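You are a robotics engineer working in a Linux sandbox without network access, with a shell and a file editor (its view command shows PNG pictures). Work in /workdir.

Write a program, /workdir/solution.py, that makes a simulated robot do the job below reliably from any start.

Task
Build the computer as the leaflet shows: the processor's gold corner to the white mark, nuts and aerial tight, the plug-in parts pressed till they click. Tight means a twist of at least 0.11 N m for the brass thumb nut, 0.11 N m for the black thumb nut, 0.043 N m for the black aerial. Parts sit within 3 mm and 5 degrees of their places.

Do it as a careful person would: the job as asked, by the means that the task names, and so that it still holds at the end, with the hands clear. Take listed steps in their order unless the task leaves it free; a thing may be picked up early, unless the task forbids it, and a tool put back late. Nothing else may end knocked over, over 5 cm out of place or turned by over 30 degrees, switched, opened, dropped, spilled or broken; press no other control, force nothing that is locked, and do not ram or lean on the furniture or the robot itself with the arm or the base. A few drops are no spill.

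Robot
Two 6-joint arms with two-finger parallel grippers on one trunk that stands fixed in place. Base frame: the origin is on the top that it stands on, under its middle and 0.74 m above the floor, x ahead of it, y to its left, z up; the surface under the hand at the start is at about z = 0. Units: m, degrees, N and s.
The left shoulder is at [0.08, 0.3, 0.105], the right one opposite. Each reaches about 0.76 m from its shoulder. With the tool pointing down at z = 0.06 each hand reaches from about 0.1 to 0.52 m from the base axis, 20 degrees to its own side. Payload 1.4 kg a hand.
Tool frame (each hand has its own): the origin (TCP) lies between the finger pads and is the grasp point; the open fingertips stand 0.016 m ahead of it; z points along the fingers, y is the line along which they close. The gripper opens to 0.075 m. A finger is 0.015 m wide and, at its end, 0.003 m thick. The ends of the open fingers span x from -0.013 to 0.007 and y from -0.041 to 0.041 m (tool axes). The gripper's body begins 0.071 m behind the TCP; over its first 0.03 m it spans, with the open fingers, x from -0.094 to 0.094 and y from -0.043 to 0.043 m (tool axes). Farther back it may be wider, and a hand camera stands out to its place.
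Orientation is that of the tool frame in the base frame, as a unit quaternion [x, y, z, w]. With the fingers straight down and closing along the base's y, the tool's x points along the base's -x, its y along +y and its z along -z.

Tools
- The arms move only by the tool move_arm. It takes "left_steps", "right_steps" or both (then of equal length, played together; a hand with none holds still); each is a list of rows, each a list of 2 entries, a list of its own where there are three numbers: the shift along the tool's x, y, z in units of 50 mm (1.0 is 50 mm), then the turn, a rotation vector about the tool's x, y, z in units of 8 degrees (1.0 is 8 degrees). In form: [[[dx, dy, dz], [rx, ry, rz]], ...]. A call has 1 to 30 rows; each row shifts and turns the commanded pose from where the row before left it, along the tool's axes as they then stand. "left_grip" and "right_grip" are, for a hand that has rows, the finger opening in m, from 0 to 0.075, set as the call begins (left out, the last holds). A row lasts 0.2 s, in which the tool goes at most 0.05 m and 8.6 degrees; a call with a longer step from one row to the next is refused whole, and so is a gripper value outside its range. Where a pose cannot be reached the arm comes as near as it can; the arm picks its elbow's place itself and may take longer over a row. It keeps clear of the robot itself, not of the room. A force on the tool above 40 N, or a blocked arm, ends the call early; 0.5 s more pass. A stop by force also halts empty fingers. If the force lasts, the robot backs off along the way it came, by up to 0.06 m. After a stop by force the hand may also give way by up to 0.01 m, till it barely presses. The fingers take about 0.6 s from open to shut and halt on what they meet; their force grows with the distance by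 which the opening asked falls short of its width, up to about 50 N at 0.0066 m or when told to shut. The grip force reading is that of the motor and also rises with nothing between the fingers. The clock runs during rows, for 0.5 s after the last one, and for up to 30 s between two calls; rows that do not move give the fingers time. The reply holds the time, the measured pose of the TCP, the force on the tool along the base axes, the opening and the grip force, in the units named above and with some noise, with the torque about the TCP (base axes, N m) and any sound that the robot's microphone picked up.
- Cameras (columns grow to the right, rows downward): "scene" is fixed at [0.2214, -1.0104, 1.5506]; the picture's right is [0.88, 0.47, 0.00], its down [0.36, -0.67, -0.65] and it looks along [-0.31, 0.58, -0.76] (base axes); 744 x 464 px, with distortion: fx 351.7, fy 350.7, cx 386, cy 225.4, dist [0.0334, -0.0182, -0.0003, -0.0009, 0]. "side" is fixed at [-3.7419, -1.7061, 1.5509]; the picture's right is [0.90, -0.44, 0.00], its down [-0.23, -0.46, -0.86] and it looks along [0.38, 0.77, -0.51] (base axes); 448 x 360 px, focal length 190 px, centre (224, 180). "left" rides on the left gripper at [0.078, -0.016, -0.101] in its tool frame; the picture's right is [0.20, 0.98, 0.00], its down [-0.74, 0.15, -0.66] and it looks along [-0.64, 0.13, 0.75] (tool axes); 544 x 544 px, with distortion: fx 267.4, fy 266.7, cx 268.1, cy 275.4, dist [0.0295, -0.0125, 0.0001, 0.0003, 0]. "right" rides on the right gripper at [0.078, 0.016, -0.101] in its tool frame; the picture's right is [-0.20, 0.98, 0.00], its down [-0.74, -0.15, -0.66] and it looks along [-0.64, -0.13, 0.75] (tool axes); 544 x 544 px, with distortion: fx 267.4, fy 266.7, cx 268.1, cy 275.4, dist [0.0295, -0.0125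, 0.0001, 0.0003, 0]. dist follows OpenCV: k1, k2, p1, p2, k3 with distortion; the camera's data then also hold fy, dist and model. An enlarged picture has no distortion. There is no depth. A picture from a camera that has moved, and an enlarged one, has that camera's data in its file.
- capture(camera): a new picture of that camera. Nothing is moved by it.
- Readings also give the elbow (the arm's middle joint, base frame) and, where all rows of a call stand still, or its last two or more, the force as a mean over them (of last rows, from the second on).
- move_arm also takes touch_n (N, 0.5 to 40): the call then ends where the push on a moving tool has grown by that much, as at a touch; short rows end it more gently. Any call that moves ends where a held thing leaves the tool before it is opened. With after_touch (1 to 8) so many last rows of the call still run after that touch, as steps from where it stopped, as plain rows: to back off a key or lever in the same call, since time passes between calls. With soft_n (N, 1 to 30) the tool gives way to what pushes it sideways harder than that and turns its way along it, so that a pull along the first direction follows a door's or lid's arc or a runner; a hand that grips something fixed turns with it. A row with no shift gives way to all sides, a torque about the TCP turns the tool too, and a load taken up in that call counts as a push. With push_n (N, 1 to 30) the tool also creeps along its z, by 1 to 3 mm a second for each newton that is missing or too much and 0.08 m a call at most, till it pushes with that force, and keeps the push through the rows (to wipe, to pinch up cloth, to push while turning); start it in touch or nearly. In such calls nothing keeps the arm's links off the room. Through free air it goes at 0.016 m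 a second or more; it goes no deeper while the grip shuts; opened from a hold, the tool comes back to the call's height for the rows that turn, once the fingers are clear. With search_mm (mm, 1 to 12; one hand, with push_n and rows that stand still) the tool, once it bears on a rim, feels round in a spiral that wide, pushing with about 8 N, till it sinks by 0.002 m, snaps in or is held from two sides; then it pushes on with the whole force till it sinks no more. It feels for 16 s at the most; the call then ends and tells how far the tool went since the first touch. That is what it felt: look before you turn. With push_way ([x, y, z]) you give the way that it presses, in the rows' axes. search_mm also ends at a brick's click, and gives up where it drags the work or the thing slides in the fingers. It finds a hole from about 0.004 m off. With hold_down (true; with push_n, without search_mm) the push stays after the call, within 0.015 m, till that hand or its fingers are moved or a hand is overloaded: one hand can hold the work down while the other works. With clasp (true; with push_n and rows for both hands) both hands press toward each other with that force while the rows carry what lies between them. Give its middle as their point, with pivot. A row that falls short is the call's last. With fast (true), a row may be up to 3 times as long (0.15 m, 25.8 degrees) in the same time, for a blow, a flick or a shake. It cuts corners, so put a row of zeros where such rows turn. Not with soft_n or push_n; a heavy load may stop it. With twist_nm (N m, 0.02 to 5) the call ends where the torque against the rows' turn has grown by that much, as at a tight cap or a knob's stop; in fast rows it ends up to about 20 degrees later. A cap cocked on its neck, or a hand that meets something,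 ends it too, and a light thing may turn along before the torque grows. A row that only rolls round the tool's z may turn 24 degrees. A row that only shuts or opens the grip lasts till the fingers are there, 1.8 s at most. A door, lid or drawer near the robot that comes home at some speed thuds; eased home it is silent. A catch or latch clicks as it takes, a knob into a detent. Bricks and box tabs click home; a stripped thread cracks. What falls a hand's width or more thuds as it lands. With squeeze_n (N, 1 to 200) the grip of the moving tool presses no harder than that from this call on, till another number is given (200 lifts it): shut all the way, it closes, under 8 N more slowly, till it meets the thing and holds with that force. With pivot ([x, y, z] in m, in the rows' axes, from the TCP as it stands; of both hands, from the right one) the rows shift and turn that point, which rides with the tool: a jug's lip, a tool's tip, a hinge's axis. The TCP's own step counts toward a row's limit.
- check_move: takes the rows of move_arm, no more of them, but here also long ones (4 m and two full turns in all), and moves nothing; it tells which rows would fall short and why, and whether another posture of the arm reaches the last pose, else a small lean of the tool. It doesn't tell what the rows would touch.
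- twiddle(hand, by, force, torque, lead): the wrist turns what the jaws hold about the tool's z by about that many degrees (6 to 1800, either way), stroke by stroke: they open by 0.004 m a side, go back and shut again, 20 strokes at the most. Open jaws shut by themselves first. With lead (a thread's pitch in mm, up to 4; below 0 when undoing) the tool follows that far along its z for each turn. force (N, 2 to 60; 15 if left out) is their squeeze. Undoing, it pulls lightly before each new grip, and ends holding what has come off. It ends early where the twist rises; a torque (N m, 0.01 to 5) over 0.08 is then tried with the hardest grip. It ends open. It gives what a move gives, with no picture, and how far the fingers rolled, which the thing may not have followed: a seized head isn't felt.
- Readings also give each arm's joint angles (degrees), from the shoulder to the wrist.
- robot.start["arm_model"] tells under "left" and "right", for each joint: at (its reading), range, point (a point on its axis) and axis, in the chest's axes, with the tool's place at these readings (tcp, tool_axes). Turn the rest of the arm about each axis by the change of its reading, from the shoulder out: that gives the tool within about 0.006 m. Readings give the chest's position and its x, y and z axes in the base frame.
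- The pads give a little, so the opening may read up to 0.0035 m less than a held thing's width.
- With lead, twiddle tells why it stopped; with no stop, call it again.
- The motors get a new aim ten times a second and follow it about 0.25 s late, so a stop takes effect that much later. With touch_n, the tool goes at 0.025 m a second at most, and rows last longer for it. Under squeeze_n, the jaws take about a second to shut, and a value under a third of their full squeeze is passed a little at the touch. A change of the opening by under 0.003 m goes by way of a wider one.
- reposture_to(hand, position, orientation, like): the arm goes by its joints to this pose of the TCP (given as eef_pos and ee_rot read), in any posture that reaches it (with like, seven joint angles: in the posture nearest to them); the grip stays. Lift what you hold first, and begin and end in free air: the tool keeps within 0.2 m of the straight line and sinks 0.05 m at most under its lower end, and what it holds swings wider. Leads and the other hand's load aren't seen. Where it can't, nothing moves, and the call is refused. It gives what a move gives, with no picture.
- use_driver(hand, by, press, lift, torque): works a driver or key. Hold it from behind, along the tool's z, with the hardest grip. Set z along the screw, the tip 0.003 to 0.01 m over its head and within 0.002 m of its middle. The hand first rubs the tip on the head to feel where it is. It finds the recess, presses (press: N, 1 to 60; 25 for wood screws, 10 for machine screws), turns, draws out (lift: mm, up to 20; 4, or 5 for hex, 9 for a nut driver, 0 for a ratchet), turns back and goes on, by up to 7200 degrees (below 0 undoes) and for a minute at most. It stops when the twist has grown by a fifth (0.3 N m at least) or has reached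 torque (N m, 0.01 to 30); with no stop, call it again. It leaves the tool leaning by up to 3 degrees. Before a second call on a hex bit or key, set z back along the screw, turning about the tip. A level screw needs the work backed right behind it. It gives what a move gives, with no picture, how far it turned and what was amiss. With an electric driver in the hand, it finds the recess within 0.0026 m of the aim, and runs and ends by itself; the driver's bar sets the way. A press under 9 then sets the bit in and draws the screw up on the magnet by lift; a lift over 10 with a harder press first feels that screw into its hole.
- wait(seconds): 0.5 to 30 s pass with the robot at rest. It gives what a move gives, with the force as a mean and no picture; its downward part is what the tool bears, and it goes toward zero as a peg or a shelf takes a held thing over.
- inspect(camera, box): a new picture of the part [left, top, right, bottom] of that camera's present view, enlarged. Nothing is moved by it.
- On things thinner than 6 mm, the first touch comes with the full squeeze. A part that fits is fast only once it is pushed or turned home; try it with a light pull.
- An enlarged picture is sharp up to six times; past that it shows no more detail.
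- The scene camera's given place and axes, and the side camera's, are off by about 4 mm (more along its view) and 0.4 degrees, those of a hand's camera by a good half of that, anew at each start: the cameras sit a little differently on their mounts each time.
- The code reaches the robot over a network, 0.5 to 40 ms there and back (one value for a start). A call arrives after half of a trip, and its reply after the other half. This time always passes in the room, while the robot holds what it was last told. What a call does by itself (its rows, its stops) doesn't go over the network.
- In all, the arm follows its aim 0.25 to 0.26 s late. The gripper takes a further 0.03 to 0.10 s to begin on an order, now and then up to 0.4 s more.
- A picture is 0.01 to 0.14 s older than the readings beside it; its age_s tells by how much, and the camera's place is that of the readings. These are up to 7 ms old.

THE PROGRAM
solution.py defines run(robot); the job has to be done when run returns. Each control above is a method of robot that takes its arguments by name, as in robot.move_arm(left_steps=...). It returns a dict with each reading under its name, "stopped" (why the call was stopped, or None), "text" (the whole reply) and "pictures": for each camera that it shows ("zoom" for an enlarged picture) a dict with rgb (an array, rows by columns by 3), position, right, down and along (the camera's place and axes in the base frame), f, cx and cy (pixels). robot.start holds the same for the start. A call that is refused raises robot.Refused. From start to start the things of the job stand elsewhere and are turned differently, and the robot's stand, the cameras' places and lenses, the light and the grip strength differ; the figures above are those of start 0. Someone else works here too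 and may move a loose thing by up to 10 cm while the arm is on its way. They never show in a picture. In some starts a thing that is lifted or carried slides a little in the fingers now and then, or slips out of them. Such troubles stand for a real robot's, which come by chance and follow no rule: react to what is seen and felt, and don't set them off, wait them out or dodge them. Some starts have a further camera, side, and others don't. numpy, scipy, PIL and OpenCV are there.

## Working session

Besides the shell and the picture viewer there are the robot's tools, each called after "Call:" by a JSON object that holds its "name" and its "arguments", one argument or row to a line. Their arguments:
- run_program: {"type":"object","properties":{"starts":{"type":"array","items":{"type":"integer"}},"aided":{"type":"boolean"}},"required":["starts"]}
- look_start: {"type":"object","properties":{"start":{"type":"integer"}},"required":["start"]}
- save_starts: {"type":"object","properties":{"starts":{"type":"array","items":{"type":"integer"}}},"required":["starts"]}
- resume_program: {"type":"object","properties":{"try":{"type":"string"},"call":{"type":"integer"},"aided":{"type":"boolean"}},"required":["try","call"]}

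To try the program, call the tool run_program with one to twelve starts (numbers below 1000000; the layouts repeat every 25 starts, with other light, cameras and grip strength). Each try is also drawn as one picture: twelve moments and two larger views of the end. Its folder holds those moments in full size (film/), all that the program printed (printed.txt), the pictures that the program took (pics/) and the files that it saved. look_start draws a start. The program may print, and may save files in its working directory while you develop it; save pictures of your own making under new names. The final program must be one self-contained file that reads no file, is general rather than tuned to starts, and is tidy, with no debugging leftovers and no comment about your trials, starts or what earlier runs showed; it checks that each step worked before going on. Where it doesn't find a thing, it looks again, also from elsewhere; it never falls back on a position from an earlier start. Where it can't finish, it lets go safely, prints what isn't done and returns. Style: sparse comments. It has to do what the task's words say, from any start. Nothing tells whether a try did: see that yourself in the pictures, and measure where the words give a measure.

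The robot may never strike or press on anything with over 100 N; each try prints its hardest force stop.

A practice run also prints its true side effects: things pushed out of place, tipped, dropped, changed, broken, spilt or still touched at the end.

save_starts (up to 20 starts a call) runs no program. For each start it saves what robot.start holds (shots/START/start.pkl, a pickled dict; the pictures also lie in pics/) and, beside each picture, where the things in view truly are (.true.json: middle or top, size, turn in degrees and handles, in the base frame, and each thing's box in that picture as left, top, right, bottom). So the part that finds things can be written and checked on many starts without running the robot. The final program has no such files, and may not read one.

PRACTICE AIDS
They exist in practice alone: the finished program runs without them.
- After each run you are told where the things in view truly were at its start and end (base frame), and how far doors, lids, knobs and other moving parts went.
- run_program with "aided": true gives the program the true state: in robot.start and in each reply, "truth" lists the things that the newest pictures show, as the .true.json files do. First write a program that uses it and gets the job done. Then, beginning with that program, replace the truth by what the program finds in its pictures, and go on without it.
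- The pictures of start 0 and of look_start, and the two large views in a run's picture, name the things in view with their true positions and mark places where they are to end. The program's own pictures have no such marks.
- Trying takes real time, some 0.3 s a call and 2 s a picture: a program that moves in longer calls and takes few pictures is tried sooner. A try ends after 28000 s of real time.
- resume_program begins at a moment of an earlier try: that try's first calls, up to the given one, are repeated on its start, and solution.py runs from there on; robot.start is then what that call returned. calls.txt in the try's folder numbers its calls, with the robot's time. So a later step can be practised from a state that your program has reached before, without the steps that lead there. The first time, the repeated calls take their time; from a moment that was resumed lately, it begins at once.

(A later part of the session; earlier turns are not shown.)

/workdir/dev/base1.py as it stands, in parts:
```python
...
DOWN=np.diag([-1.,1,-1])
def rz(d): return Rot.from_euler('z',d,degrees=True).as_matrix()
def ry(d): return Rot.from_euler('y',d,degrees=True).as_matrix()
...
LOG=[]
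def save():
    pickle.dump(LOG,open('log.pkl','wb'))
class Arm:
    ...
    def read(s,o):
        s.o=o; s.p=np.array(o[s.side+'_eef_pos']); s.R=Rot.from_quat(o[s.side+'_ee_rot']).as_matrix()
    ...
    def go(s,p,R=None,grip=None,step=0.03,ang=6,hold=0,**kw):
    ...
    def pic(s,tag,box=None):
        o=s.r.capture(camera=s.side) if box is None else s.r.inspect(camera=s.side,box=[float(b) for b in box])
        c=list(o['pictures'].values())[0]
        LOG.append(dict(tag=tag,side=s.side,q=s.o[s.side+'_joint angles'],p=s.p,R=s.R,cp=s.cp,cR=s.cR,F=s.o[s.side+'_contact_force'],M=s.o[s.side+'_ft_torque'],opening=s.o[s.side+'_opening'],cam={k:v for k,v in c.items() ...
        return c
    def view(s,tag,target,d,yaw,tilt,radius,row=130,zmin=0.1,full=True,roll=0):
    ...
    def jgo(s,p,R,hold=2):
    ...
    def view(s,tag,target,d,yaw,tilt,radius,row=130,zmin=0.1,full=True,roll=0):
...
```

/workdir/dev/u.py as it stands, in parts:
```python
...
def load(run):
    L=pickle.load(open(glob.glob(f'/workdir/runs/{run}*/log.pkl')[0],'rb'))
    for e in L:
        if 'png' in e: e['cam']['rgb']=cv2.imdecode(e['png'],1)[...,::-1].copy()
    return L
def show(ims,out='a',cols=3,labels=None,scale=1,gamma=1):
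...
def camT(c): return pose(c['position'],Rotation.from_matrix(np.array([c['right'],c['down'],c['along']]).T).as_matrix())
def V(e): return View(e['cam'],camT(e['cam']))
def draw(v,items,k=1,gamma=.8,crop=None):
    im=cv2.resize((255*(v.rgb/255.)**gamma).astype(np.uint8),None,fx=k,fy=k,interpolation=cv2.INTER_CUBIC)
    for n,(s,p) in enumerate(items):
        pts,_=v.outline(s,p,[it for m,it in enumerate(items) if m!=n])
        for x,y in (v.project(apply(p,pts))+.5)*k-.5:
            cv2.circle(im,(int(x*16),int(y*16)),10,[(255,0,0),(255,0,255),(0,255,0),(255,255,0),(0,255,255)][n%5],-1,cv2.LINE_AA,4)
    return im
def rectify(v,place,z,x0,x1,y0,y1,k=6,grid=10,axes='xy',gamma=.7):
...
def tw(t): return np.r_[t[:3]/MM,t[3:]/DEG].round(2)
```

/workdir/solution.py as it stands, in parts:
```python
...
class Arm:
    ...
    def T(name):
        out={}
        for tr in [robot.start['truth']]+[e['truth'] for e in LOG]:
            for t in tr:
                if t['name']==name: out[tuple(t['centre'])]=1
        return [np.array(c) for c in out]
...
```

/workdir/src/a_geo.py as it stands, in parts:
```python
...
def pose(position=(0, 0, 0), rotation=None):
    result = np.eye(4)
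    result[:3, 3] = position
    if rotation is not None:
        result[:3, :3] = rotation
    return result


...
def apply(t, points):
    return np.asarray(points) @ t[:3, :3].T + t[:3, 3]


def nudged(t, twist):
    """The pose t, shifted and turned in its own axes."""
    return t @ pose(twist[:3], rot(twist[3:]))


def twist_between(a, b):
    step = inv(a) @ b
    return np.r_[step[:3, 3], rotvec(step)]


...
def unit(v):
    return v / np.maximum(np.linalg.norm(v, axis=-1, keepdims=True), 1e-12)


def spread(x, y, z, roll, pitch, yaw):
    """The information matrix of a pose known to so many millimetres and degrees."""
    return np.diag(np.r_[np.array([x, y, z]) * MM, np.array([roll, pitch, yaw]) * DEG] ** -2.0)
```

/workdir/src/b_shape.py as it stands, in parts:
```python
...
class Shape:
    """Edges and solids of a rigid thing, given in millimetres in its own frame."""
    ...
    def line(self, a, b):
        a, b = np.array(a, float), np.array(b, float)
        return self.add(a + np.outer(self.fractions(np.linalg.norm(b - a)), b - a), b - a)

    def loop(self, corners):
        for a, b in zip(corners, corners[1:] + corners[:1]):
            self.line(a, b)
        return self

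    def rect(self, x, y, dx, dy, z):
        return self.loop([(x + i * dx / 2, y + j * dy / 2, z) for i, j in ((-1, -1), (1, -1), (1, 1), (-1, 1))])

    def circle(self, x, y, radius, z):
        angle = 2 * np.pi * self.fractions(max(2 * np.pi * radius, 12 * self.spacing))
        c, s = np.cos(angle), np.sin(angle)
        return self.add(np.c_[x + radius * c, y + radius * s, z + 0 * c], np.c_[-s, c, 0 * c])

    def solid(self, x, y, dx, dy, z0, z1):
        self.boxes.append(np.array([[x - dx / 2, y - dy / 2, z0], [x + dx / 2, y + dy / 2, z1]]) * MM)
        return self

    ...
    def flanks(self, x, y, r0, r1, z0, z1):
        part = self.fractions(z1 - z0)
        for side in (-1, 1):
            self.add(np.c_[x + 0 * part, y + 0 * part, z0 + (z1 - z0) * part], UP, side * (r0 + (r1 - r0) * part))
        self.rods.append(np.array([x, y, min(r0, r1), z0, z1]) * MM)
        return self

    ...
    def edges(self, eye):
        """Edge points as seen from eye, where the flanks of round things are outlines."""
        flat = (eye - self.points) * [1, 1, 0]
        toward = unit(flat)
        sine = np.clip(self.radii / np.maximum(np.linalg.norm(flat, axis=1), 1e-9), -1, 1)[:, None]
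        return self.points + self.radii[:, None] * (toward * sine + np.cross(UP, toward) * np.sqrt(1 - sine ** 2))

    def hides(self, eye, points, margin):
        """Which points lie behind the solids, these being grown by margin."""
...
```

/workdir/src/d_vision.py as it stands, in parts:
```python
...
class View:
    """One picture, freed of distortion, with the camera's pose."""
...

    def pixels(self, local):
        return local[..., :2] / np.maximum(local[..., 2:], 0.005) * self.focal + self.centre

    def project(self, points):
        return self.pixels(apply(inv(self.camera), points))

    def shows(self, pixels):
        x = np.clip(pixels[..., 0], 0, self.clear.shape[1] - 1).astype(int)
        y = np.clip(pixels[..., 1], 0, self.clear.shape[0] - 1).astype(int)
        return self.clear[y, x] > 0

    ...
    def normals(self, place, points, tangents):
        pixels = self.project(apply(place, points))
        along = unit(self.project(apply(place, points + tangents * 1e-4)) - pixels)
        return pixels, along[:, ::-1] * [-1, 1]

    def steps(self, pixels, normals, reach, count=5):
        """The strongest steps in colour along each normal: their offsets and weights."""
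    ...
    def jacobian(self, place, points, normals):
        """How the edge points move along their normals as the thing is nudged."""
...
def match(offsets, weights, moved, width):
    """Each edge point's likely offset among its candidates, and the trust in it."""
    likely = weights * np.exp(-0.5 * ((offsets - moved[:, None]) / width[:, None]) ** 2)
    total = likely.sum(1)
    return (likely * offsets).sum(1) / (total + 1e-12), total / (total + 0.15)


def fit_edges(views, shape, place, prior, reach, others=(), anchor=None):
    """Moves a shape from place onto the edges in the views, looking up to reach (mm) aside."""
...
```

View /workdir/tmp/a.png

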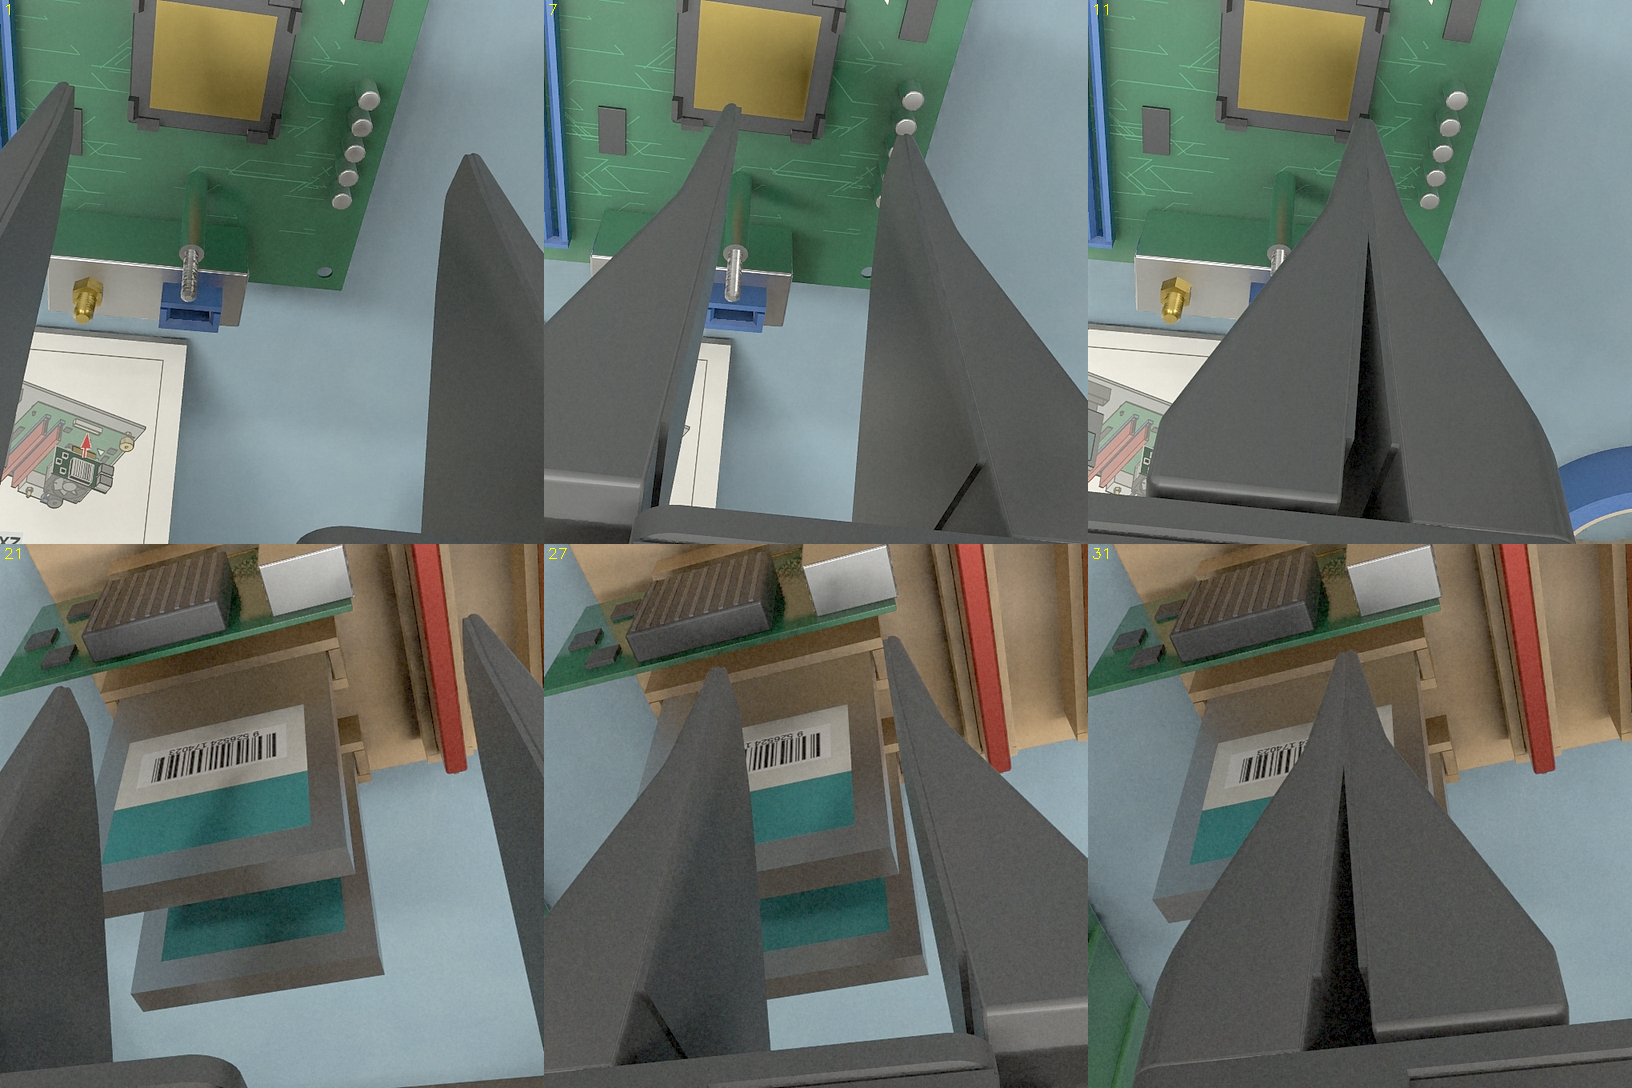

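```bash
cd /workdir/dev; cat >> u.py <<'E'
def tri(obs):
    A=np.zeros((3,3));b=np.zeros(3);rs=[]
    for v,place,px in obs:
        c=inv(place)@v.camera; r=unit(c[:3,:3]@np.r_[(np.array(px)-v.centre)/v.focal,1]); M=np.eye(3)-np.outer(r,r);A+=M;b+=M@c[:3,3];rs.append((M,c[:3,3]))
    p=np.linalg.solve(A,b); return (p/MM).round(1),np.round([np.linalg.norm(M@(p-c))/MM for M,c in rs],1)
def visible(v,shape,place,others=()):
    eye=(inv(place)@v.camera)[:3,3]; points=shape.edges(eye)
    keep=np.flatnonzero(v.shows(v.project(apply(place,points))))
    keep=keep[~shape.hides(eye,points[keep],-0.04*MM)]
    for other,op in others:
        into=inv(op)@place; keep=keep[~other.hides(apply(into,eye),apply(into,points[keep]),0.4*MM)]
    return keep,eye
def bundle(make,par,groups,fixed=(),reaches=(2,1.2,.8,.5,.3,0,0),sig=2.0,arg=False,quiet=False):
    """groups: dicts with views, place, anchor, prior, others(optional, relative to place)"""
    names=[k for k in par if k not in fixed]; p0=dict(par); n=len(names)
    for reach in reaches:
        cache={}
        def shapes(v):
            key=getattr(v,'arg',None) if arg else None
            if key not in cache:
                mk=(lambda p:make(p,key)) if arg else make
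                cache[key]=(mk(par),[mk({**par,k:par[k]+1e-5}) for k in names])
            return cache[key]
        data=[]
        for g in groups:
            parts=[]
            for v in g['views']:
                S,D=shapes(v)
                keep,eye=visible(v,S,g['place'],g.get('others',()))
                if len(keep)<3: continue
                pts=S.edges(eye)[keep]; px,nr=v.normals(g['place'],pts,S.tangents[keep])
                depth=np.median(apply(inv(v.camera)@g['place'],pts)[:,2]); span=float(np.clip(reach*MM*v.focal[0]/depth,2.5,60))
                J=v.jacobian(g['place'],pts,nr)
                G=np.array([((d.edges(eye)[keep]-pts)/1e-5*J[:,:3]).sum(1) for d in D]).T
                parts.append((*v.steps(px,nr,int(span)+2),J,G,np.full(len(pts),span/2)))
            data.append([np.concatenate(x) for x in zip(*parts)])
        dp=np.zeros(n); tws=[np.zeros(6) for g in groups]
        for shrink in .85**np.arange(8):
            H=np.eye(n)/sig**2; b=np.array([p0[k]-par[k] for k in names])/sig**2; st=[]
            for g,(off,w,J,G,wd),t in zip(groups,data,tws):
                aim,tr=match(off,w,J@t+G@dp,np.maximum(wd*shrink,.8)); g['share']=np.mean(tr>.4); g['rms']=np.sqrt(np.sum(tr*(aim-J@t-G@dp)**2)/tr.sum()); tr=tr/1.5**2
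                A=(J.T*tr)@J+g['prior']; g['info']=A; a=J.T@(tr*aim)+g['prior']@twist_between(g['place'],g['anchor']); B=(J.T*tr)@G
                Ai=np.linalg.inv(A); H+=(G.T*tr)@G-B.T@Ai@B; b+=G.T@(tr*aim)-B.T@Ai@a; st.append((Ai,a,B))
            dp=np.linalg.solve(H,b); tws=[Ai@(a-B@dp) for Ai,a,B in st]
        for k,d in zip(names,dp): par[k]+=d
        for g,t in zip(groups,tws): g['place']=nudged(g['place'],t)
    sd=np.sqrt(np.diag(np.linalg.inv(H)))
    if not quiet:
        print(', '.join(f'{k}={par[k]:.2f}'+(f'(±{s:.1f})' if s>.15 else '') for k,s in zip(names,sd)))
        print('share',np.round([g['share'] for g in groups],2)[:30],'rms',np.round(np.mean([g['rms'] for g in groups]),2))
    return par
E
cat > t2.py <<'E'
from u import *
L=load('008_start1')
def mount(e): return inv(pose(e['p'],e['R']))@camT(e['cam'])
for side in ('left','right'):
    M=[mount(e) for e in L if e['side']==side]
    print(side,np.mean([m[:3,3] for m in M],0)*1000,Rotation.from_matrix([m[:3,:3] for m in M]).mean().as_rotvec().round(5).tolist(),np.std([m[:3,3] for m in M],0)*1000)
def o(i,s,px): e=L[i]; return (View(e['cam'],mount(e)),at(y=s*e['opening']*500),px)
print([L[i]['opening'] for i in range(0,14,2)])
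print('tip+',tri([o(1,1,(472,154)),o(7,1,(361,134))]))
print('tip-',tri([o(1,-1,(67,83)),o(7,-1,(188,103))]))
print('innerback knee+',tri([o(1,1,(446,198)),o(7,1,(338,178))]))
print('outer knee+',tri([o(11,1,(320,222)),o(7,1,(414,232))]))
print('outer knee-',tri([o(11,-1,(233,213)),o(7,-1,(138,191))]))
print('front root-',tri([o(11,-1,(252,500)),o(7,-1,(95,482))]))
def onplane(ob,y):
    v,p,px=ob;c=inv(p)@v.camera;r=c[:3,:3]@np.r_[(np.array(px)-v.centre)/v.focal,1];return ((c[:3,3]+r*(y*MM-c[1,3])/r[1])/MM).round(1)
print(onplane(o(1,1,(421,535)),0),onplane(o(1,1,(421,535)),1),onplane(o(1,1,(446,198)),0),onplane(o(7,1,(311,510)),0),onplane(o(7,1,(311,510)),1))
show([L[i]['cam']['rgb'] for i in (0,4,10)],gamma=.5)
E
python3 t2.py
```

```text
left [  78.5    -16.087 -100.537] [-0.59927, -0.48879, 1.30362] [0.388 0.454 0.181]
right [ 78.582  16.078 -99.401] [-0.51381, -0.63352, 1.68956] [0.576 0.485 0.143]
[0.075, 0.0599, 0.0451, 0.03, 0.0151, 0.0, 0.075]
tip+ (array([ 6.8,  2.2, 16.8]), array([0., 0.]))
tip- (array([ 5.3, -1.1, 19.1]), array([0.2, 0.2]))
innerback knee+ (array([-2.8,  0.1, 14.5]), array([0.2, 0.2]))
outer knee+ (array([ 10.3,   6.5, -15.1]), array([0.4, 0.4]))
outer knee- (array([  7.3,  -6.5, -12.5]), array([0.5, 0.5]))
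front root- (array([ 14.3,  -4.1, -64.4]), array([0.1, 0.1]))
[-41.6   0.  -36.6] [-43.8   1.  -35.4] [-2.8  0.  14.3] [-34.2   0.  -38. ] [-37.9   1.  -36. ]
```

View /workdir/tmp/a.png

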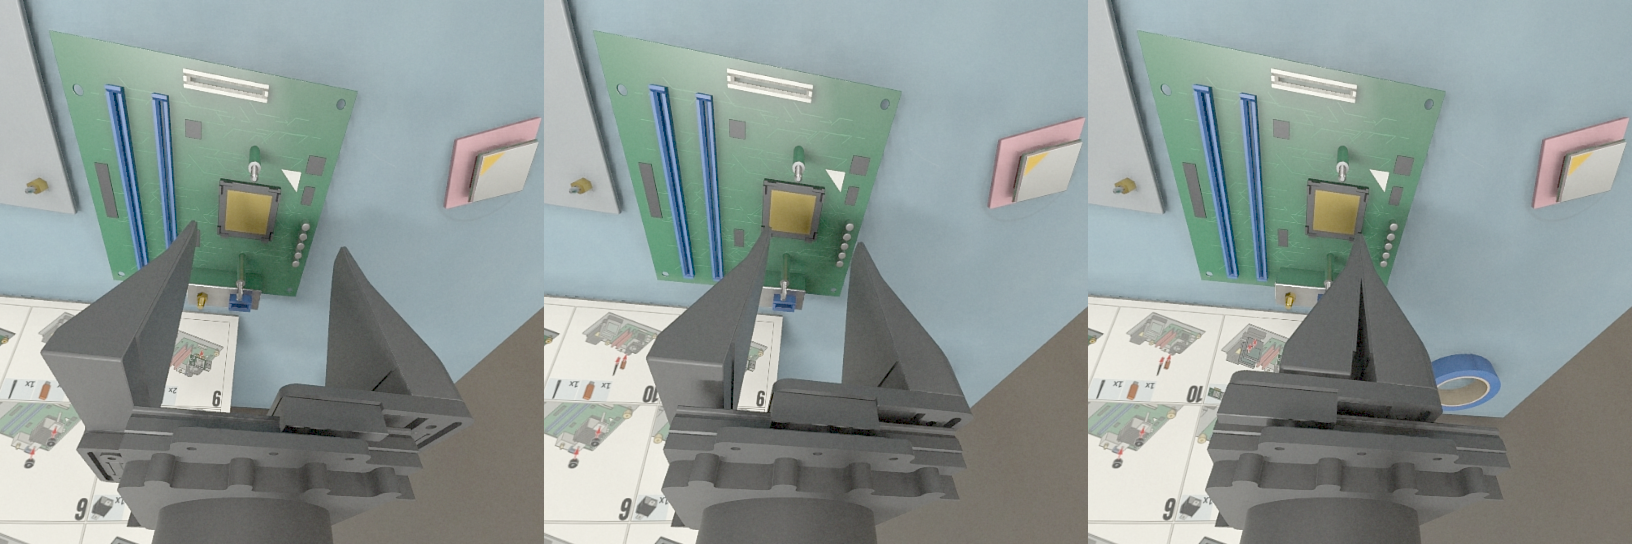

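```bash
cd /workdir; cat dev/base1.py - > solution.py <<'E'
def run(robot):
  try:
    L=Arm(robot,'left');R=Arm(robot,'right')
    R.jgo([0.35,-0.25,0.16],ry(-15)@DOWN)
    p=np.array([0.33,-0.08,0.10])
    R.jgo(p,rz(35)@DOWN)
    L.view('f',p+[0,0,0.03],0.24,-55,68,0.06,row=120)
    for yaw,g in [(35,0),(80,0),(125,0),(125,0.02),(125,0.075),(-10,0.03),(-55,0.03)]:
        R.jgo(p,rz(yaw)@DOWN); R.go(p,grip=g,hold=3)
        L.pic('f',[168,20,368,220])
    L.jgo([0.35,0.3,0.16],ry(-15)@DOWN)
    # is the frame loose?
    R.jgo([0.22,-0.09,0.08],rz(0)@DOWN)
    R.go([0.22,-0.09,0.04],grip=0,hold=3)
    o=R.go([0.22,-0.09,0.0],step=0.002,touch_n=4); print(o['text'])
    R.go(R.p+[0,0,0.003],hold=2); R.pic('push')
    o=R.go(R.cp+[0.04,0,0],step=0.002,touch_n=15); R.pic('push'); print(o['right_eef_pos'],o['right_contact_force'])
    R.go(R.cp+[-0.02,0,0.01]);R.go(R.cp+[0,0,0.1]); R.pic('push')
    print([t for t in LOG[-1]['truth'] if 'frame' in t['name']])
  finally:
    save()
E
```

```text
(no output)
```

Call:
{"name": "run_program", "arguments": {
  "starts": [1],
  "aided": true
}}

```text
start 1: the program ran to its end; ended at 62 s after 38 calls; force stops 0; side effects: none; picture: runs/009_start1/film.png
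truly, at the start (base frame, m): main board middle [0.415, 0.258, 0.05], turned -88.0 degrees; processor middle [0.356, 0.468, 0.018], turned 26.0 degrees; heat sink middle [0.13, 0.171, 0.02], turned -34.0 degrees; power supply middle [0.16, -0.19, 0.023], turned -22.0 degrees; memory stick middle [0.417, -0.219, 0.025], turned -85.0 degrees; disk drive middle [0.491, -0.317, 0.058], turned -85.0 degrees; black thumb nut middle [0.289, -0.416, 0.008], turned -112.0 degrees; memory stick middle [0.42, -0.255, 0.025], turned -85.0 degrees; disk drive middle [0.45, -0.32, 0.058], turned -85.0 degrees; cooling fan middle [0.231, 0.251, 0.008], turned -92.0 degrees; network card middle [0.402, -0.324, 0.039], turned -85.0 degrees; orange boot stick middle [0.36, -0.302, 0.034], turned -85.0 degrees; black aerial middle [0.364, -0.352, 0.058], turned -85.0 degrees; parts stand middle [0.422, -0.285, 0.013], turned -85.0 degrees; pink block middle [0.356, 0.468, 0.008], turned -64.0 degrees; computer frame middle [0.35, 0.0, 0.016], turned -90.0 degrees
truly, at the end (base frame, m): main board middle [0.415, 0.258, 0.05], turned -88.0 degrees; heat sink middle [0.13, 0.171, 0.02], turned -34.0 degrees; power supply middle [0.16, -0.19, 0.023], turned -22.0 degrees; brass thumb nut middle [0.285, -0.271, 0.008], turned -108.0 degrees; black thumb nut middle [0.212, -0.363, 0.008], turned -62.0 degrees; memory stick middle [0.417, -0.219, 0.025], turned -85.0 degrees; disk drive middle [0.491, -0.317, 0.058], turned -85.0 degrees; brass thumb nut middle [0.215, -0.303, 0.008], turned -113.0 degrees; black thumb nut middle [0.289, -0.416, 0.008], turned -112.0 degrees; memory stick middle [0.42, -0.255, 0.025], turned -85.0 degrees; disk drive middle [0.45, -0.32, 0.058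], turned -85.0 degrees; cooling fan middle [0.231, 0.251, 0.008], turned -92.0 degrees; network card middle [0.402, -0.324, 0.039], turned -85.0 degrees; orange boot stick middle [0.36, -0.302, 0.034], turned -85.0 degrees; black aerial middle [0.364, -0.352, 0.058], turned -85.0 degrees; board rest middle [0.415, 0.258, 0.011], turned -88.0 degrees
right 54.1 stopped in row 4 (right hand): the force on the tool changed by as much as was asked; the commanded pose now lies on the row's line, as far along as the tool got ["stopped in row 4 (right hand): the force on the tool changed by as much as was asked; the commanded pose now lies on the row's line, as far along as the tool got"]
t: 54.1
left_eef_pos: [0.3489, 0.2973, 0.1598]
left_ee_rot: [0.002, 0.991, 0.0, 0.131]
left_contact_force: [-0.1, -0.1, 0.6]
left_ft_torque: [0.04, -0.01, -0.05]
left_opening: 0.075
left_finger_force: 0.1
left_joint angles: [0.5, -0.3, 0.0, 96.3, 68.8, 90.1, 0.3]
left_elbow: [0.0789, 0.3, 0.3689]
right_eef_pos: [0.2194, -0.0914, 0.0367]
right_ee_rot: [0.0, 1.0, -0.001, -0.001]
right_contact_force: [-0.2, 0.1, -0.1]
right_ft_torque: [-0.04, 0.01, -0.01]
right_opening: 0.0
right_finger_force: 39.8
right_joint angles: [45.7, 7.8, 0.0, 116.7, 55.5, 90.0, 45.7]
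right_elbow: [0.0989, -0.2599, 0.3669]
right joints allow a turn about the tool's z of: [70.0, -170.0]
chest position: [-0.0001, 0.0001, 0.1051]
chest axes: [[1.0, 0.0, 0.0], [0.0, 1.0, 0.0], [0.0, 0.0, 1.0]]
stopped in row 4 (right hand): the force on the tool changed by as much as was asked; the commanded pose now lies on the row's line, as far along as the tool got
[0.2504, -0.0909, 0.0405] [-3.4, 0.0, 0.6]
[]
```

```bash
cd /workdir/dev; python3 -c "
from u import *
L=load('009_start1')
k=[1,2,4,5,0,10]
show([L[i]['cam']['rgb'] for i in k],labels=k,gamma=.6)
"
```

```text
(no output)
```

View /workdir/tmp/a.png

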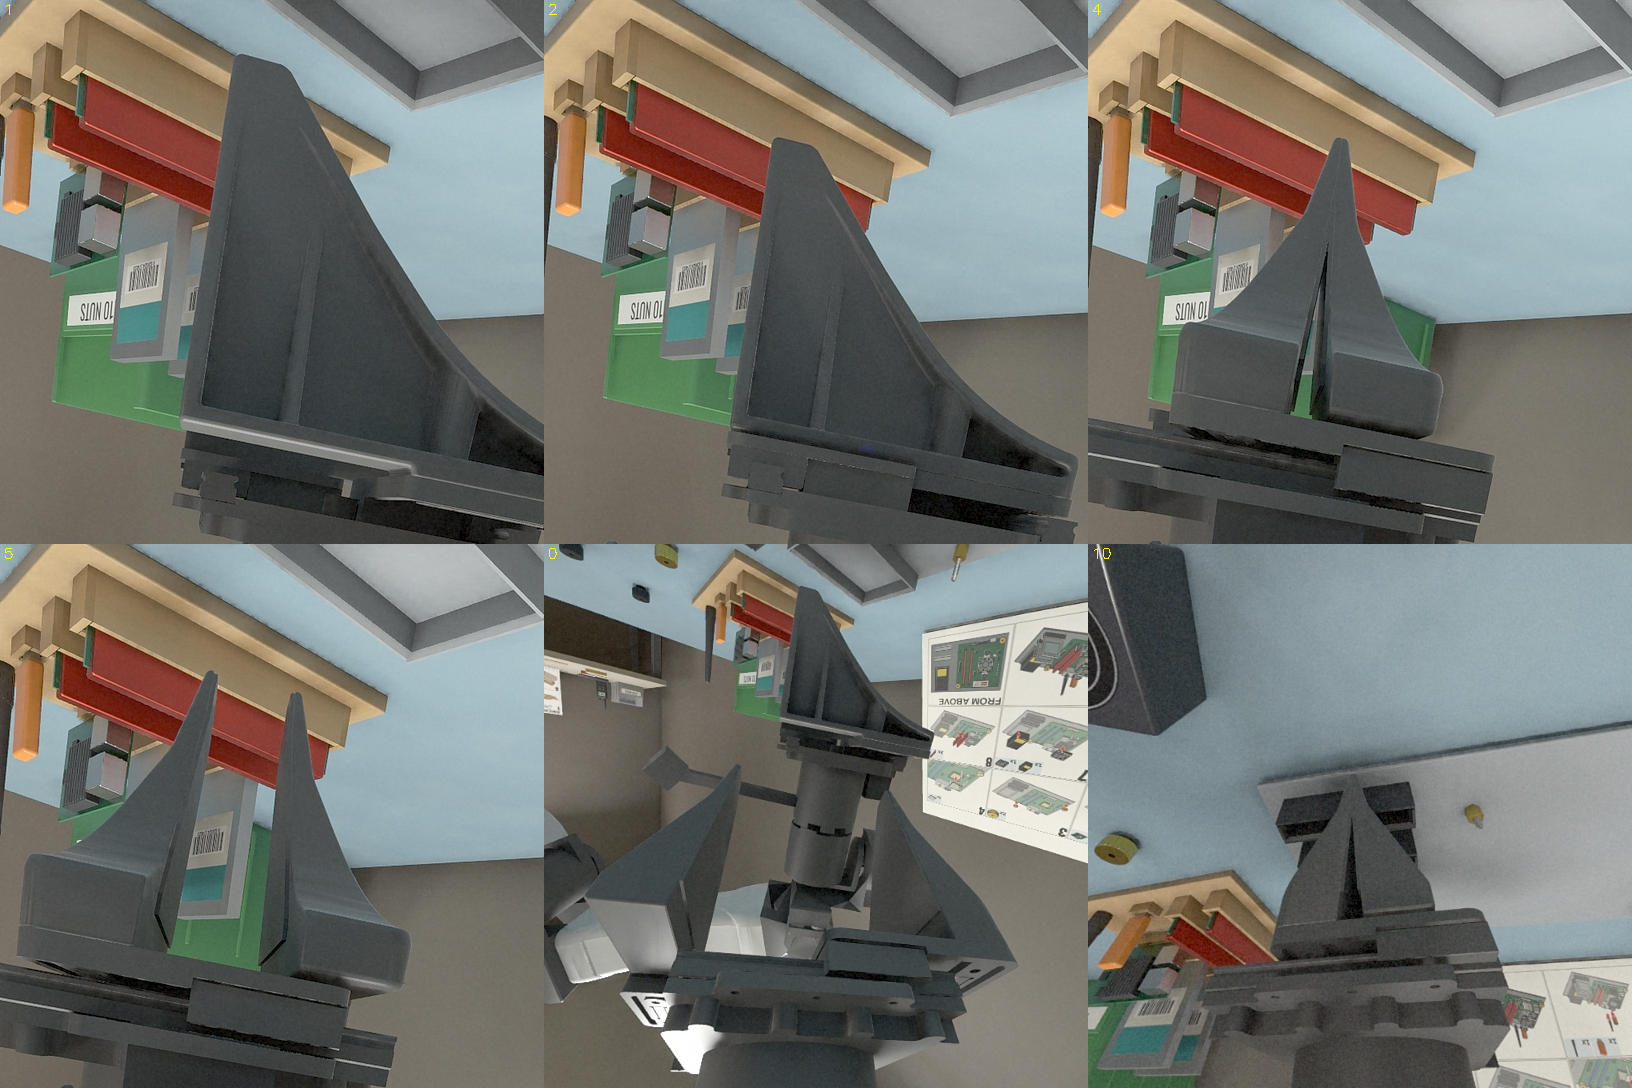

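```bash
cd /workdir/dev; cat > g_finger.py <<'E'
from u import *
def make(p,opening):
    g=type('P',(),p); s=Shape(1.5)
    for k in (-1,1):
        def P(x,y,z): return (x,k*(opening*500+y),z)
        s.line(P(g.xf0,g.yo0,g.zt),P(g.xf1,g.yo1,-13)).line(P(g.xf1,g.yo1,-13),P(g.xf2,g.yo2,-45))
        s.line(P(g.xf0,g.yi,g.zt),P(g.xb0,g.yi,g.zt2)).line(P(g.xb0,g.yi,g.zt2),P(g.xb1,g.yi,-13)).line(P(g.xb1,g.yi,-13),P(g.xb2,g.yi2,-30))
    return s
par=dict(xf0=5,yo0=2,zt=17,zt2=17,xf1=8,yo1=6,xf2=11,yo2=22,yi=0,xb0=-4,xb1=-19,xb2=-30,yi2=1)
groups=[]
Ms={'left':[],'right':[]}
sts=[pickle.load(open(f'/workdir/shots/{s}/start.pkl','rb')) for s in range(25)]
for st in sts:
    for side in Ms:
        Ms[side].append(inv(pose(st[side+'_eef_pos'],Rotation.from_quat(st[side+'_ee_rot']).as_matrix()))@camT(st['pictures'][side]))
M={k:pose(np.mean([m[:3,3] for m in v],0),Rotation.from_matrix([m[:3,:3] for m in v]).mean().as_matrix()) for k,v in Ms.items()}
for k in M: print(k,M[k][:3,3]*1000,M[k][:3,:3].round(4).T.tolist(),np.std([tw(twist_between(M[k],m)) for m in Ms[k]],0))
def view(c,o):
    v=View(c,np.eye(4)); v.arg=round(o,3); return v
def G(views,side):
    return dict(views=views,place=inv(M[side]),anchor=inv(M[side]),prior=spread(2,2,2,.25,.25,.25),side=side)
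for r in (1,4,20):
    L=load(f'008_start{r}')
    for side in M: groups.append(G([view(e['cam'],e['opening']) for e in L if e['tag']=='finger' and e['side']==side and 'dist' not in e['cam'] and e['opening']>.04],side))
for st in sts:
    for side in M: groups.append(G([view(st['pictures'][side],0.075)],side))
bundle(make,par,groups,reaches=(6,4,3,2,1,.5,0,0),arg=True)
print(np.array([tw(twist_between(g['anchor'],g['place'])) for g in groups])[[0,1,2,3,4,5,8,9,14,15,46,47]])
print(np.std([tw(twist_between(g['anchor'],g['place'])) for g in groups],0))
show([draw(g['views'][1],[(make(par,g['views'][1].arg),g['place'])],gamma=.6) for g in groups[:3]])
E
python3 g_finger.py
```

```text
left [  78.215  -16.182 -100.463] [[0.2031, 0.9792, -0.0005], [-0.7387, 0.1529, -0.6564], [-0.6427, 0.1337, 0.7544]] [0.432 0.499 0.277 0.05  0.064 0.063]
right [  78.162   16.197 -100.072] [[-0.2026, 0.9793, 0.0005], [-0.7384, -0.1525, -0.6569], [-0.6432, -0.1335, 0.754]] [0.446 0.525 0.347 0.058 0.072 0.076]
xf0=6.79(±0.3), yo0=2.67, zt=15.24(±0.2), zt2=14.89(±0.2), xf1=7.33(±0.3), yo1=7.32, xf2=8.41(±0.3), yo2=19.44(±0.2), yi=0.25, xb0=-5.96(±0.3), xb1=-26.74(±0.3), xb2=-43.09(±0.4), yi2=1.73
share [0.97 0.97 0.97 0.97 0.97 0.93 0.98 0.98 0.99 0.99 0.99 0.96 0.98 0.96 0.99 0.98 0.94 0.99 0.99 1.   0.97 0.99 0.92 0.91 0.99 0.97 0.98 0.96 0.98 0.98] rms 0.31
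[[-0.5   0.78  2.71 -0.13  0.05 -0.03]
 [ 1.25 -0.17  3.89  0.17  0.11  0.1 ]
 [ 0.02  0.9  -2.26  0.03 -0.07  0.16]
 [-0.32 -0.48  0.66  0.24  0.07 -0.13]
 [-0.65  2.32  2.59 -0.22 -0.1   0.2 ]
 [-1.32  2.61  1.7   0.09  0.03  0.04]
 [-0.43  0.66  2.46  0.02  0.05  0.01]
 [ 1.45 -0.27  3.35  0.02  0.06 -0.01]
 [ 0.14  0.62 -2.83  0.12 -0.01 -0.02]
 [-0.26 -0.55  0.47  0.13  0.04 -0.1 ]
 [-0.57  2.13  2.27 -0.1  -0.03  0.12]
 [-1.18  2.47  1.35 -0.05  0.05 -0.03]]
[1.988 1.339 1.796 0.146 0.054 0.117]
```

View /workdir/tmp/a.png

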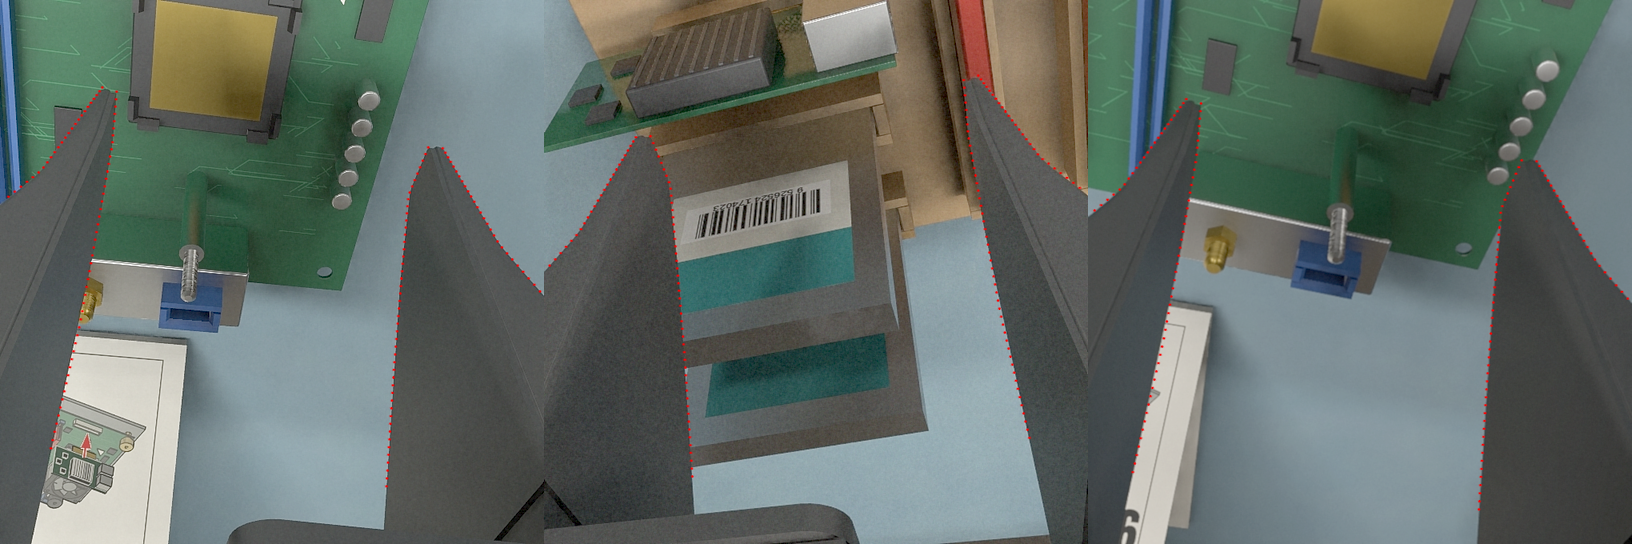

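```bash
cd /workdir; cat > src/c_things.py <<'E'


# ---------------------------------------------------------------- the things

def finger_shape(opening):
    """The outline of the fingers as their own camera sees it, in the tool frame."""
    shape = Shape(1.5)
    for side in (-1, 1):
        for chain in (((6.8, 2.67, 15.25), (7.33, 7.32, -13), (8.4, 19.44, -45)),
                      ((6.8, 0.25, 15.25), (-5.96, 0.25, 14.9), (-26.74, 0.25, -13), (-43.1, 1.73, -30))):
            corners = [(x, side * (opening / MM / 2 + y), z) for x, y, z in chain]
            for a, b in zip(corners, corners[1:]):
                shape.line(a, b)
    return shape


def finger_blocks(opening):
    """Convex pieces of both fingers, each as its eight corners in the tool frame."""
    sections = ((15.5, -6, 7, 2.8), (-13, -27, 7.5, 7.5), (-45, -58, 9, 20), (-70, -82, 10, 30))
    rings = [[np.array([(x, side * (opening / MM / 2 + y), z) for x in (back, front) for y in (0, thick)]) * MM
              for z, back, front, thick in sections] for side in (-1, 1)]
    return [np.vstack(pair) for ring in rings for pair in zip(ring, ring[1:])]
E
python3 - <<'E'
s=open('/workdir/src/d_vision.py').read()
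s=s.replace('''    def pixels(self, local):''','''    def mask_hand(self, mount, opening):
        hand = np.zeros_like(self.clear)
        for block in finger_blocks(opening):
            cv2.fillConvexPoly(hand, cv2.convexHull(self.pixels(apply(inv(mount), block)).astype(np.int32)), 1)
        hand[max(0, int(self.centre[1] + 0.36 * self.focal[1])):] = 1
        size = 2 * int(3 + self.focal[0] / 200) + 1
        self.clear[cv2.dilate(hand, cv2.getStructuringElement(cv2.MORPH_ELLIPSE, (size, size))) > 0] = 0

    def pixels(self, local):''')
open('/workdir/src/d_vision.py','w').write(s)
E
cd dev; cat >> u.py <<'E'
NOM={s:pose([.0782,-k*.0162,-.1003],Rotation.from_matrix(np.array([[k*.2028,.9792,0],[-.7385,k*.1527,-.6566],[-.643,k*.1336,.7542]]).T).as_matrix()) for s,k in (('left',1),('right',-1))}
def loadv(run):
    L=load(run); M=dict(NOM)
    for side in M:
        es=[e for e in L if e['tag']=='finger' and e['side']==side]
        if es: M[side]=inv(fit_edges([View(es[3]['cam'],np.eye(4))],finger_shape(es[3]['opening']),inv(NOM[side]),spread(2,2,2,.25,.25,.25),7).place)
    for e in L:
        e['v']=V(e); e['mount']=M[e['side']]; e['v'].mask_hand(M[e['side']],e['opening'])
    return L
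def find(L,name,n=0):
    out={}
    for e in L:
        for t in e['truth']:
            if t['name']==name: out[tuple(t['centre'])]=at(t['centre'][0]*1000,t['centre'][1]*1000,t['foot_top_z'][0]*1000,t['yaw']+90)
    return list(out.values())[n] if n is not None else list(out.values())
def pairs(L,tag):
    es=[e for e in L if e['tag']==tag]
    return [(a,b) for a,b in zip(es[::2],es[1::2])]
E
cat > t3.py <<'E'
from u import *
L=loadv('008_start1')
S=Shape(3).rect(0,0,170,170,0)
for x in (-77,77):
    for y in (-77,77): S.circle(x,y,2.7,0)
P=find(L,'main board')@at(z=1.6)
R=[]
for a,b in pairs(L,'board'):
    v=a['v']; f=fit_edges([v],S,P,spread(10,10,10,2,2,2),20); f=fit_edges([v,b['v']],S,f.place,spread(10,10,10,4,4,4),4); print(f.share,tw(twist_between(P,f.place)))
    R.append((b['v'],f.place))
pickle.dump([p for v,p in R],open('../tmp/bp.pkl','wb'))
show([rectify(*R[0],0,-90,90,-90,90,k=5),np.vstack([rectify(*R[-1],30,-90,90,-5,60,k=5,axes='xz'),rectify(*R[1],72,-90,90,-5,60,k=5,axes='yz'),rectify(*R[1],-81,-90,90,-5,20,k=5,axes='yz'),rectify(*R[1],-65,-90,90,-5,20,k=5,axes='yz')])])
E
python3 t3.py
```

```text
0.9006928406466512 [ 4.2  -6.43 -1.39 -2.09 -1.47  0.32]
0.823170731707317 [ 4.73 -6.53  5.22 -2.19 -1.67 -0.51]
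0.9152542372881356 [ 4.49 -5.17 -0.27 -2.27 -1.55  0.43]
0.8768844221105527 [ 4.59 -4.4   0.11 -2.05 -1.86  0.63]
0.7714285714285715 [ 5.42 -4.95  6.84 -2.08  2.79  0.23]
0.6119402985074627 [12.46 12.2  10.08 -2.   15.36  0.05]
0.6550218340611353 [ 6.8   0.44 -1.69  4.28  2.15 -1.55]
```

View /workdir/tmp/a.png

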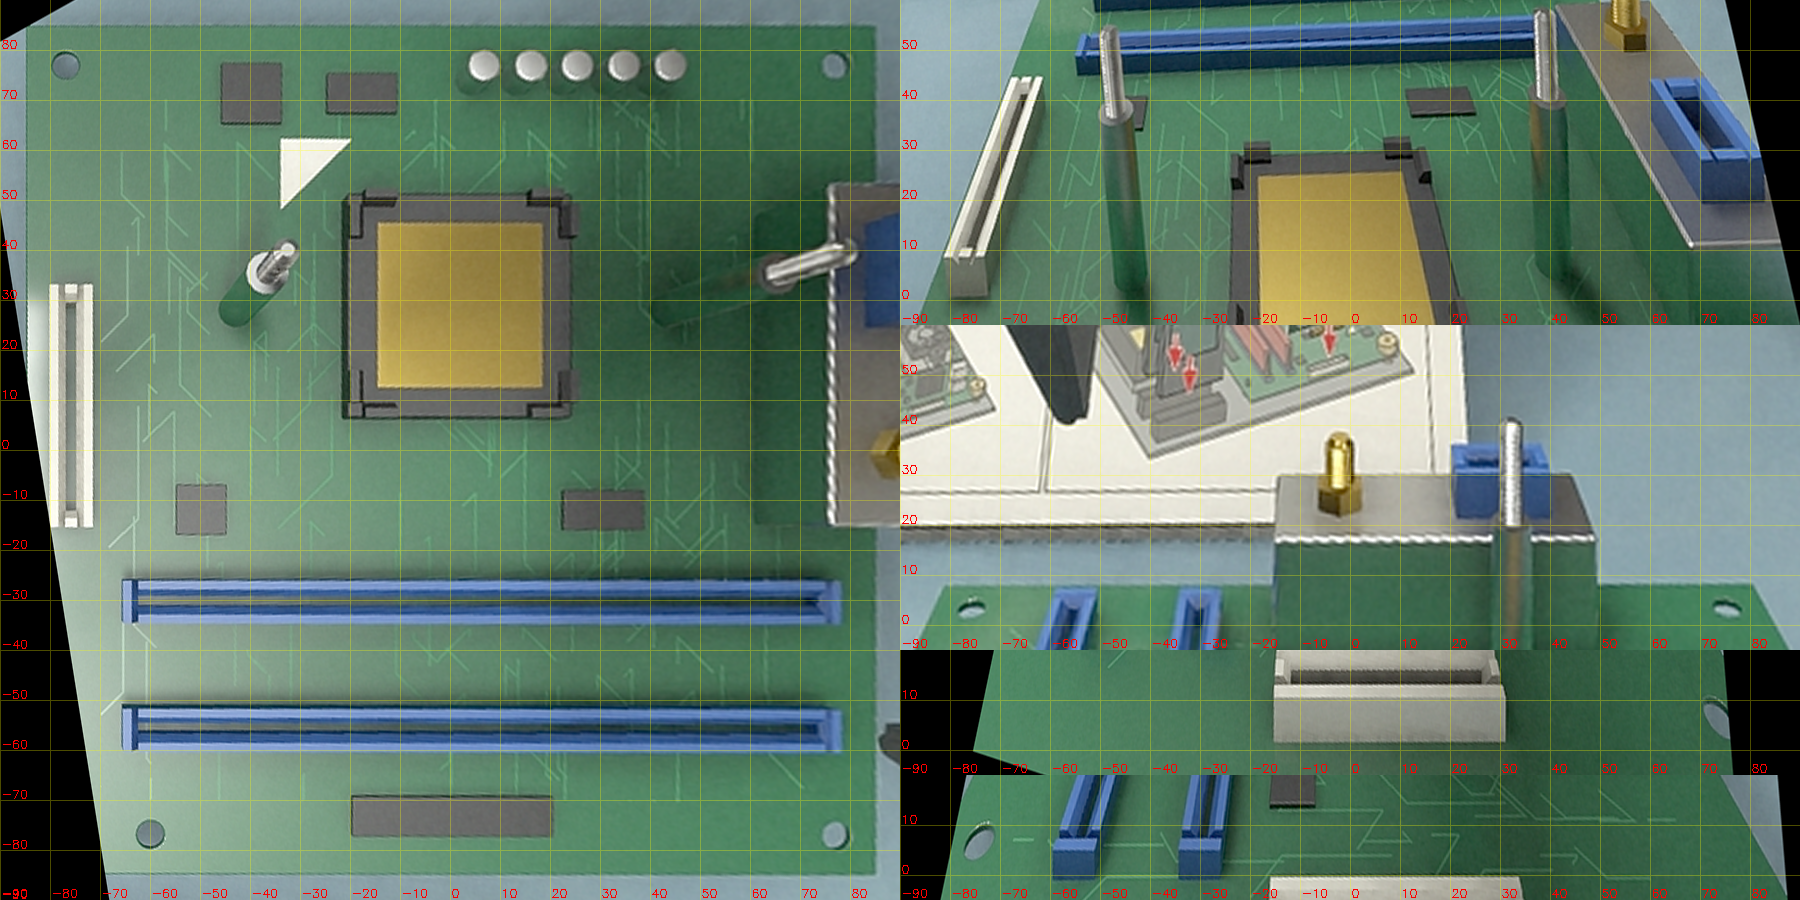

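```bash
cd /workdir/dev; cat > g_board.py <<'E'
from u import *
def make(p):
    g=type('P',(),p); s=Shape(2.5)
    s.rect(0,0,170,170,0).solid(0,0,170,170,-1.6,0)
    for x,y in ((-g.hx,g.hy),(g.hx,g.hy),(g.hx,-g.hy),(g.hx4,-g.hy)): s.circle(x,y,g.hr,0)
    for k in 'abcde':
        e=[p[k+n] for n in 'xywl']; s.rect(*e,g.ch)
    s.loop([(g.tx,g.ty,g.tz),(g.tx+g.tl,g.ty,g.tz),(g.tx,g.ty-g.tl,g.tz)])
    s.box(g.sx,g.sy,g.sw,g.sw,0,g.sh).rect(g.sx,g.sy,g.gw,g.gw,g.gh)
    for k in (-1,1): s.rod(g.sx+k*g.px,g.py,g.pr,0,g.ph).flanks(g.sx+k*g.px,g.py,g.pr2,g.pr2,g.ph,52)
    for y in (g.m1,g.m2): s.box(g.mx,y,g.ml,g.mw,0,g.mh)
    s.box(g.nx,g.ny,g.nw,g.nl,0,g.nh)
    s.box(g.ix,g.iy,g.iw,g.il,0,g.ih).box(g.ux,g.uy,g.uw,g.ul,g.ih,g.uh)
    s.flanks(g.Ax,g.Ay,g.Ar,g.Ar,27,33)
    for i in range(5): s.circle(g.kx+g.kd*i,g.ky,g.kr,g.kh)
    return s
par=dict(hx=77,hy=77,hx4=-60,hr=2.75,ch=1,tx=-34,ty=62,tl=14,tz=0,sx=0,sy=28,sw=44,sh=4,gw=32,gh=4,px=43,py=28,pr=3.2,ph=36,pr2=2,m1=-30,m2=-55,mx=2,ml=138,mw=8,mh=7,nx=-76,ny=8,nw=8,nl=45,nh=11,ix=72,iy=17,iw=24,il=62,ih=22,ux=72,uy=31,uw=10,ul=18,uh=31,Ax=72,Ay=0,Ar=2.7,kx=4,kd=9,ky=74,kr=3,kh=8)
for k,e in zip('abcde',[(-40,71,12,12),(-19,71,14,8),(-50,-12,10,10),(30,-12,16,8),(0,-73,40,8)]):
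    for n,x in zip('xywl',e): par[k+n]=x
if __name__=='__main__':
    groups=[]
    for r in (1,4,20):
        L=loadv(f'008_start{r}'); P=find(L,'main board')@at(z=1.6); Q=P
        for a,b in pairs(L,'board'):
            f=fit_edges([a['v']],make(par),Q,spread(10,10,10,.3,.3,.3),15);f=fit_edges([a['v']],make(par),f.place,spread(10,10,10,2,2,2),5);f=fit_edges([a['v']],make(par),f.place,spread(10,10,10,2,2,2),3)
            if Q is P: Q=f.place
            groups.append(dict(views=[a['v'],b['v']],place=f.place,anchor=P,prior=spread(10,10,10,4,4,4)))
    bundle(make,par,groups)
    show([draw(groups[i]['views'][1],[(make(par),groups[i]['place'])],k=1.7) for i in (3,13)])
E
time python3 g_board.py
```

```text
hx=76.70, hy=76.68, hx4=-60.18, hr=2.19, ch=0.56, tx=-34.09, ty=62.24, tl=14.55, tz=0.38, sx=0.18, sy=27.98, sw=43.83, sh=5.30, gw=32.32, gh=5.44, px=43.10, py=28.05, pr=3.39, ph=36.89, pr2=1.84, m1=-30.09, m2=-55.11, mx=3.32, ml=138.06, mw=8.40, mh=5.98, nx=-75.91, ny=7.99, nw=8.35, nl=46.80, nh=9.15, ix=72.16, iy=15.98, iw=23.71, il=61.42, ih=23.50, ux=72.36, uy=30.05, uw=11.22, ul=18.70, uh=32.77, Ax=72.66, Ay=-2.12, Ar=2.75, kx=4.05, kd=9.01, ky=74.04, kr=2.73, kh=7.53, ax=-39.90, ay=71.06, aw=12.55, al=12.58, bx=-17.88, by=71.05, bw=14.53, bl=8.55, cx=-49.84, cy=-12.01, cw=10.45, cl=10.54, dx=30.15, dy=-12.02, dw=16.69, dl=8.51, ex=0.14, ey=-73.11, ew=40.59, el=8.47
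share [0.95 0.92 0.94 0.96 0.95 0.95 0.96 0.94 0.92 0.93 0.95 0.94 0.94 0.92 0.92 0.92 0.95 0.95 0.94] rms 0.41
real	0m25.680s
user	0m26.551s
sys	0m3.090s
```

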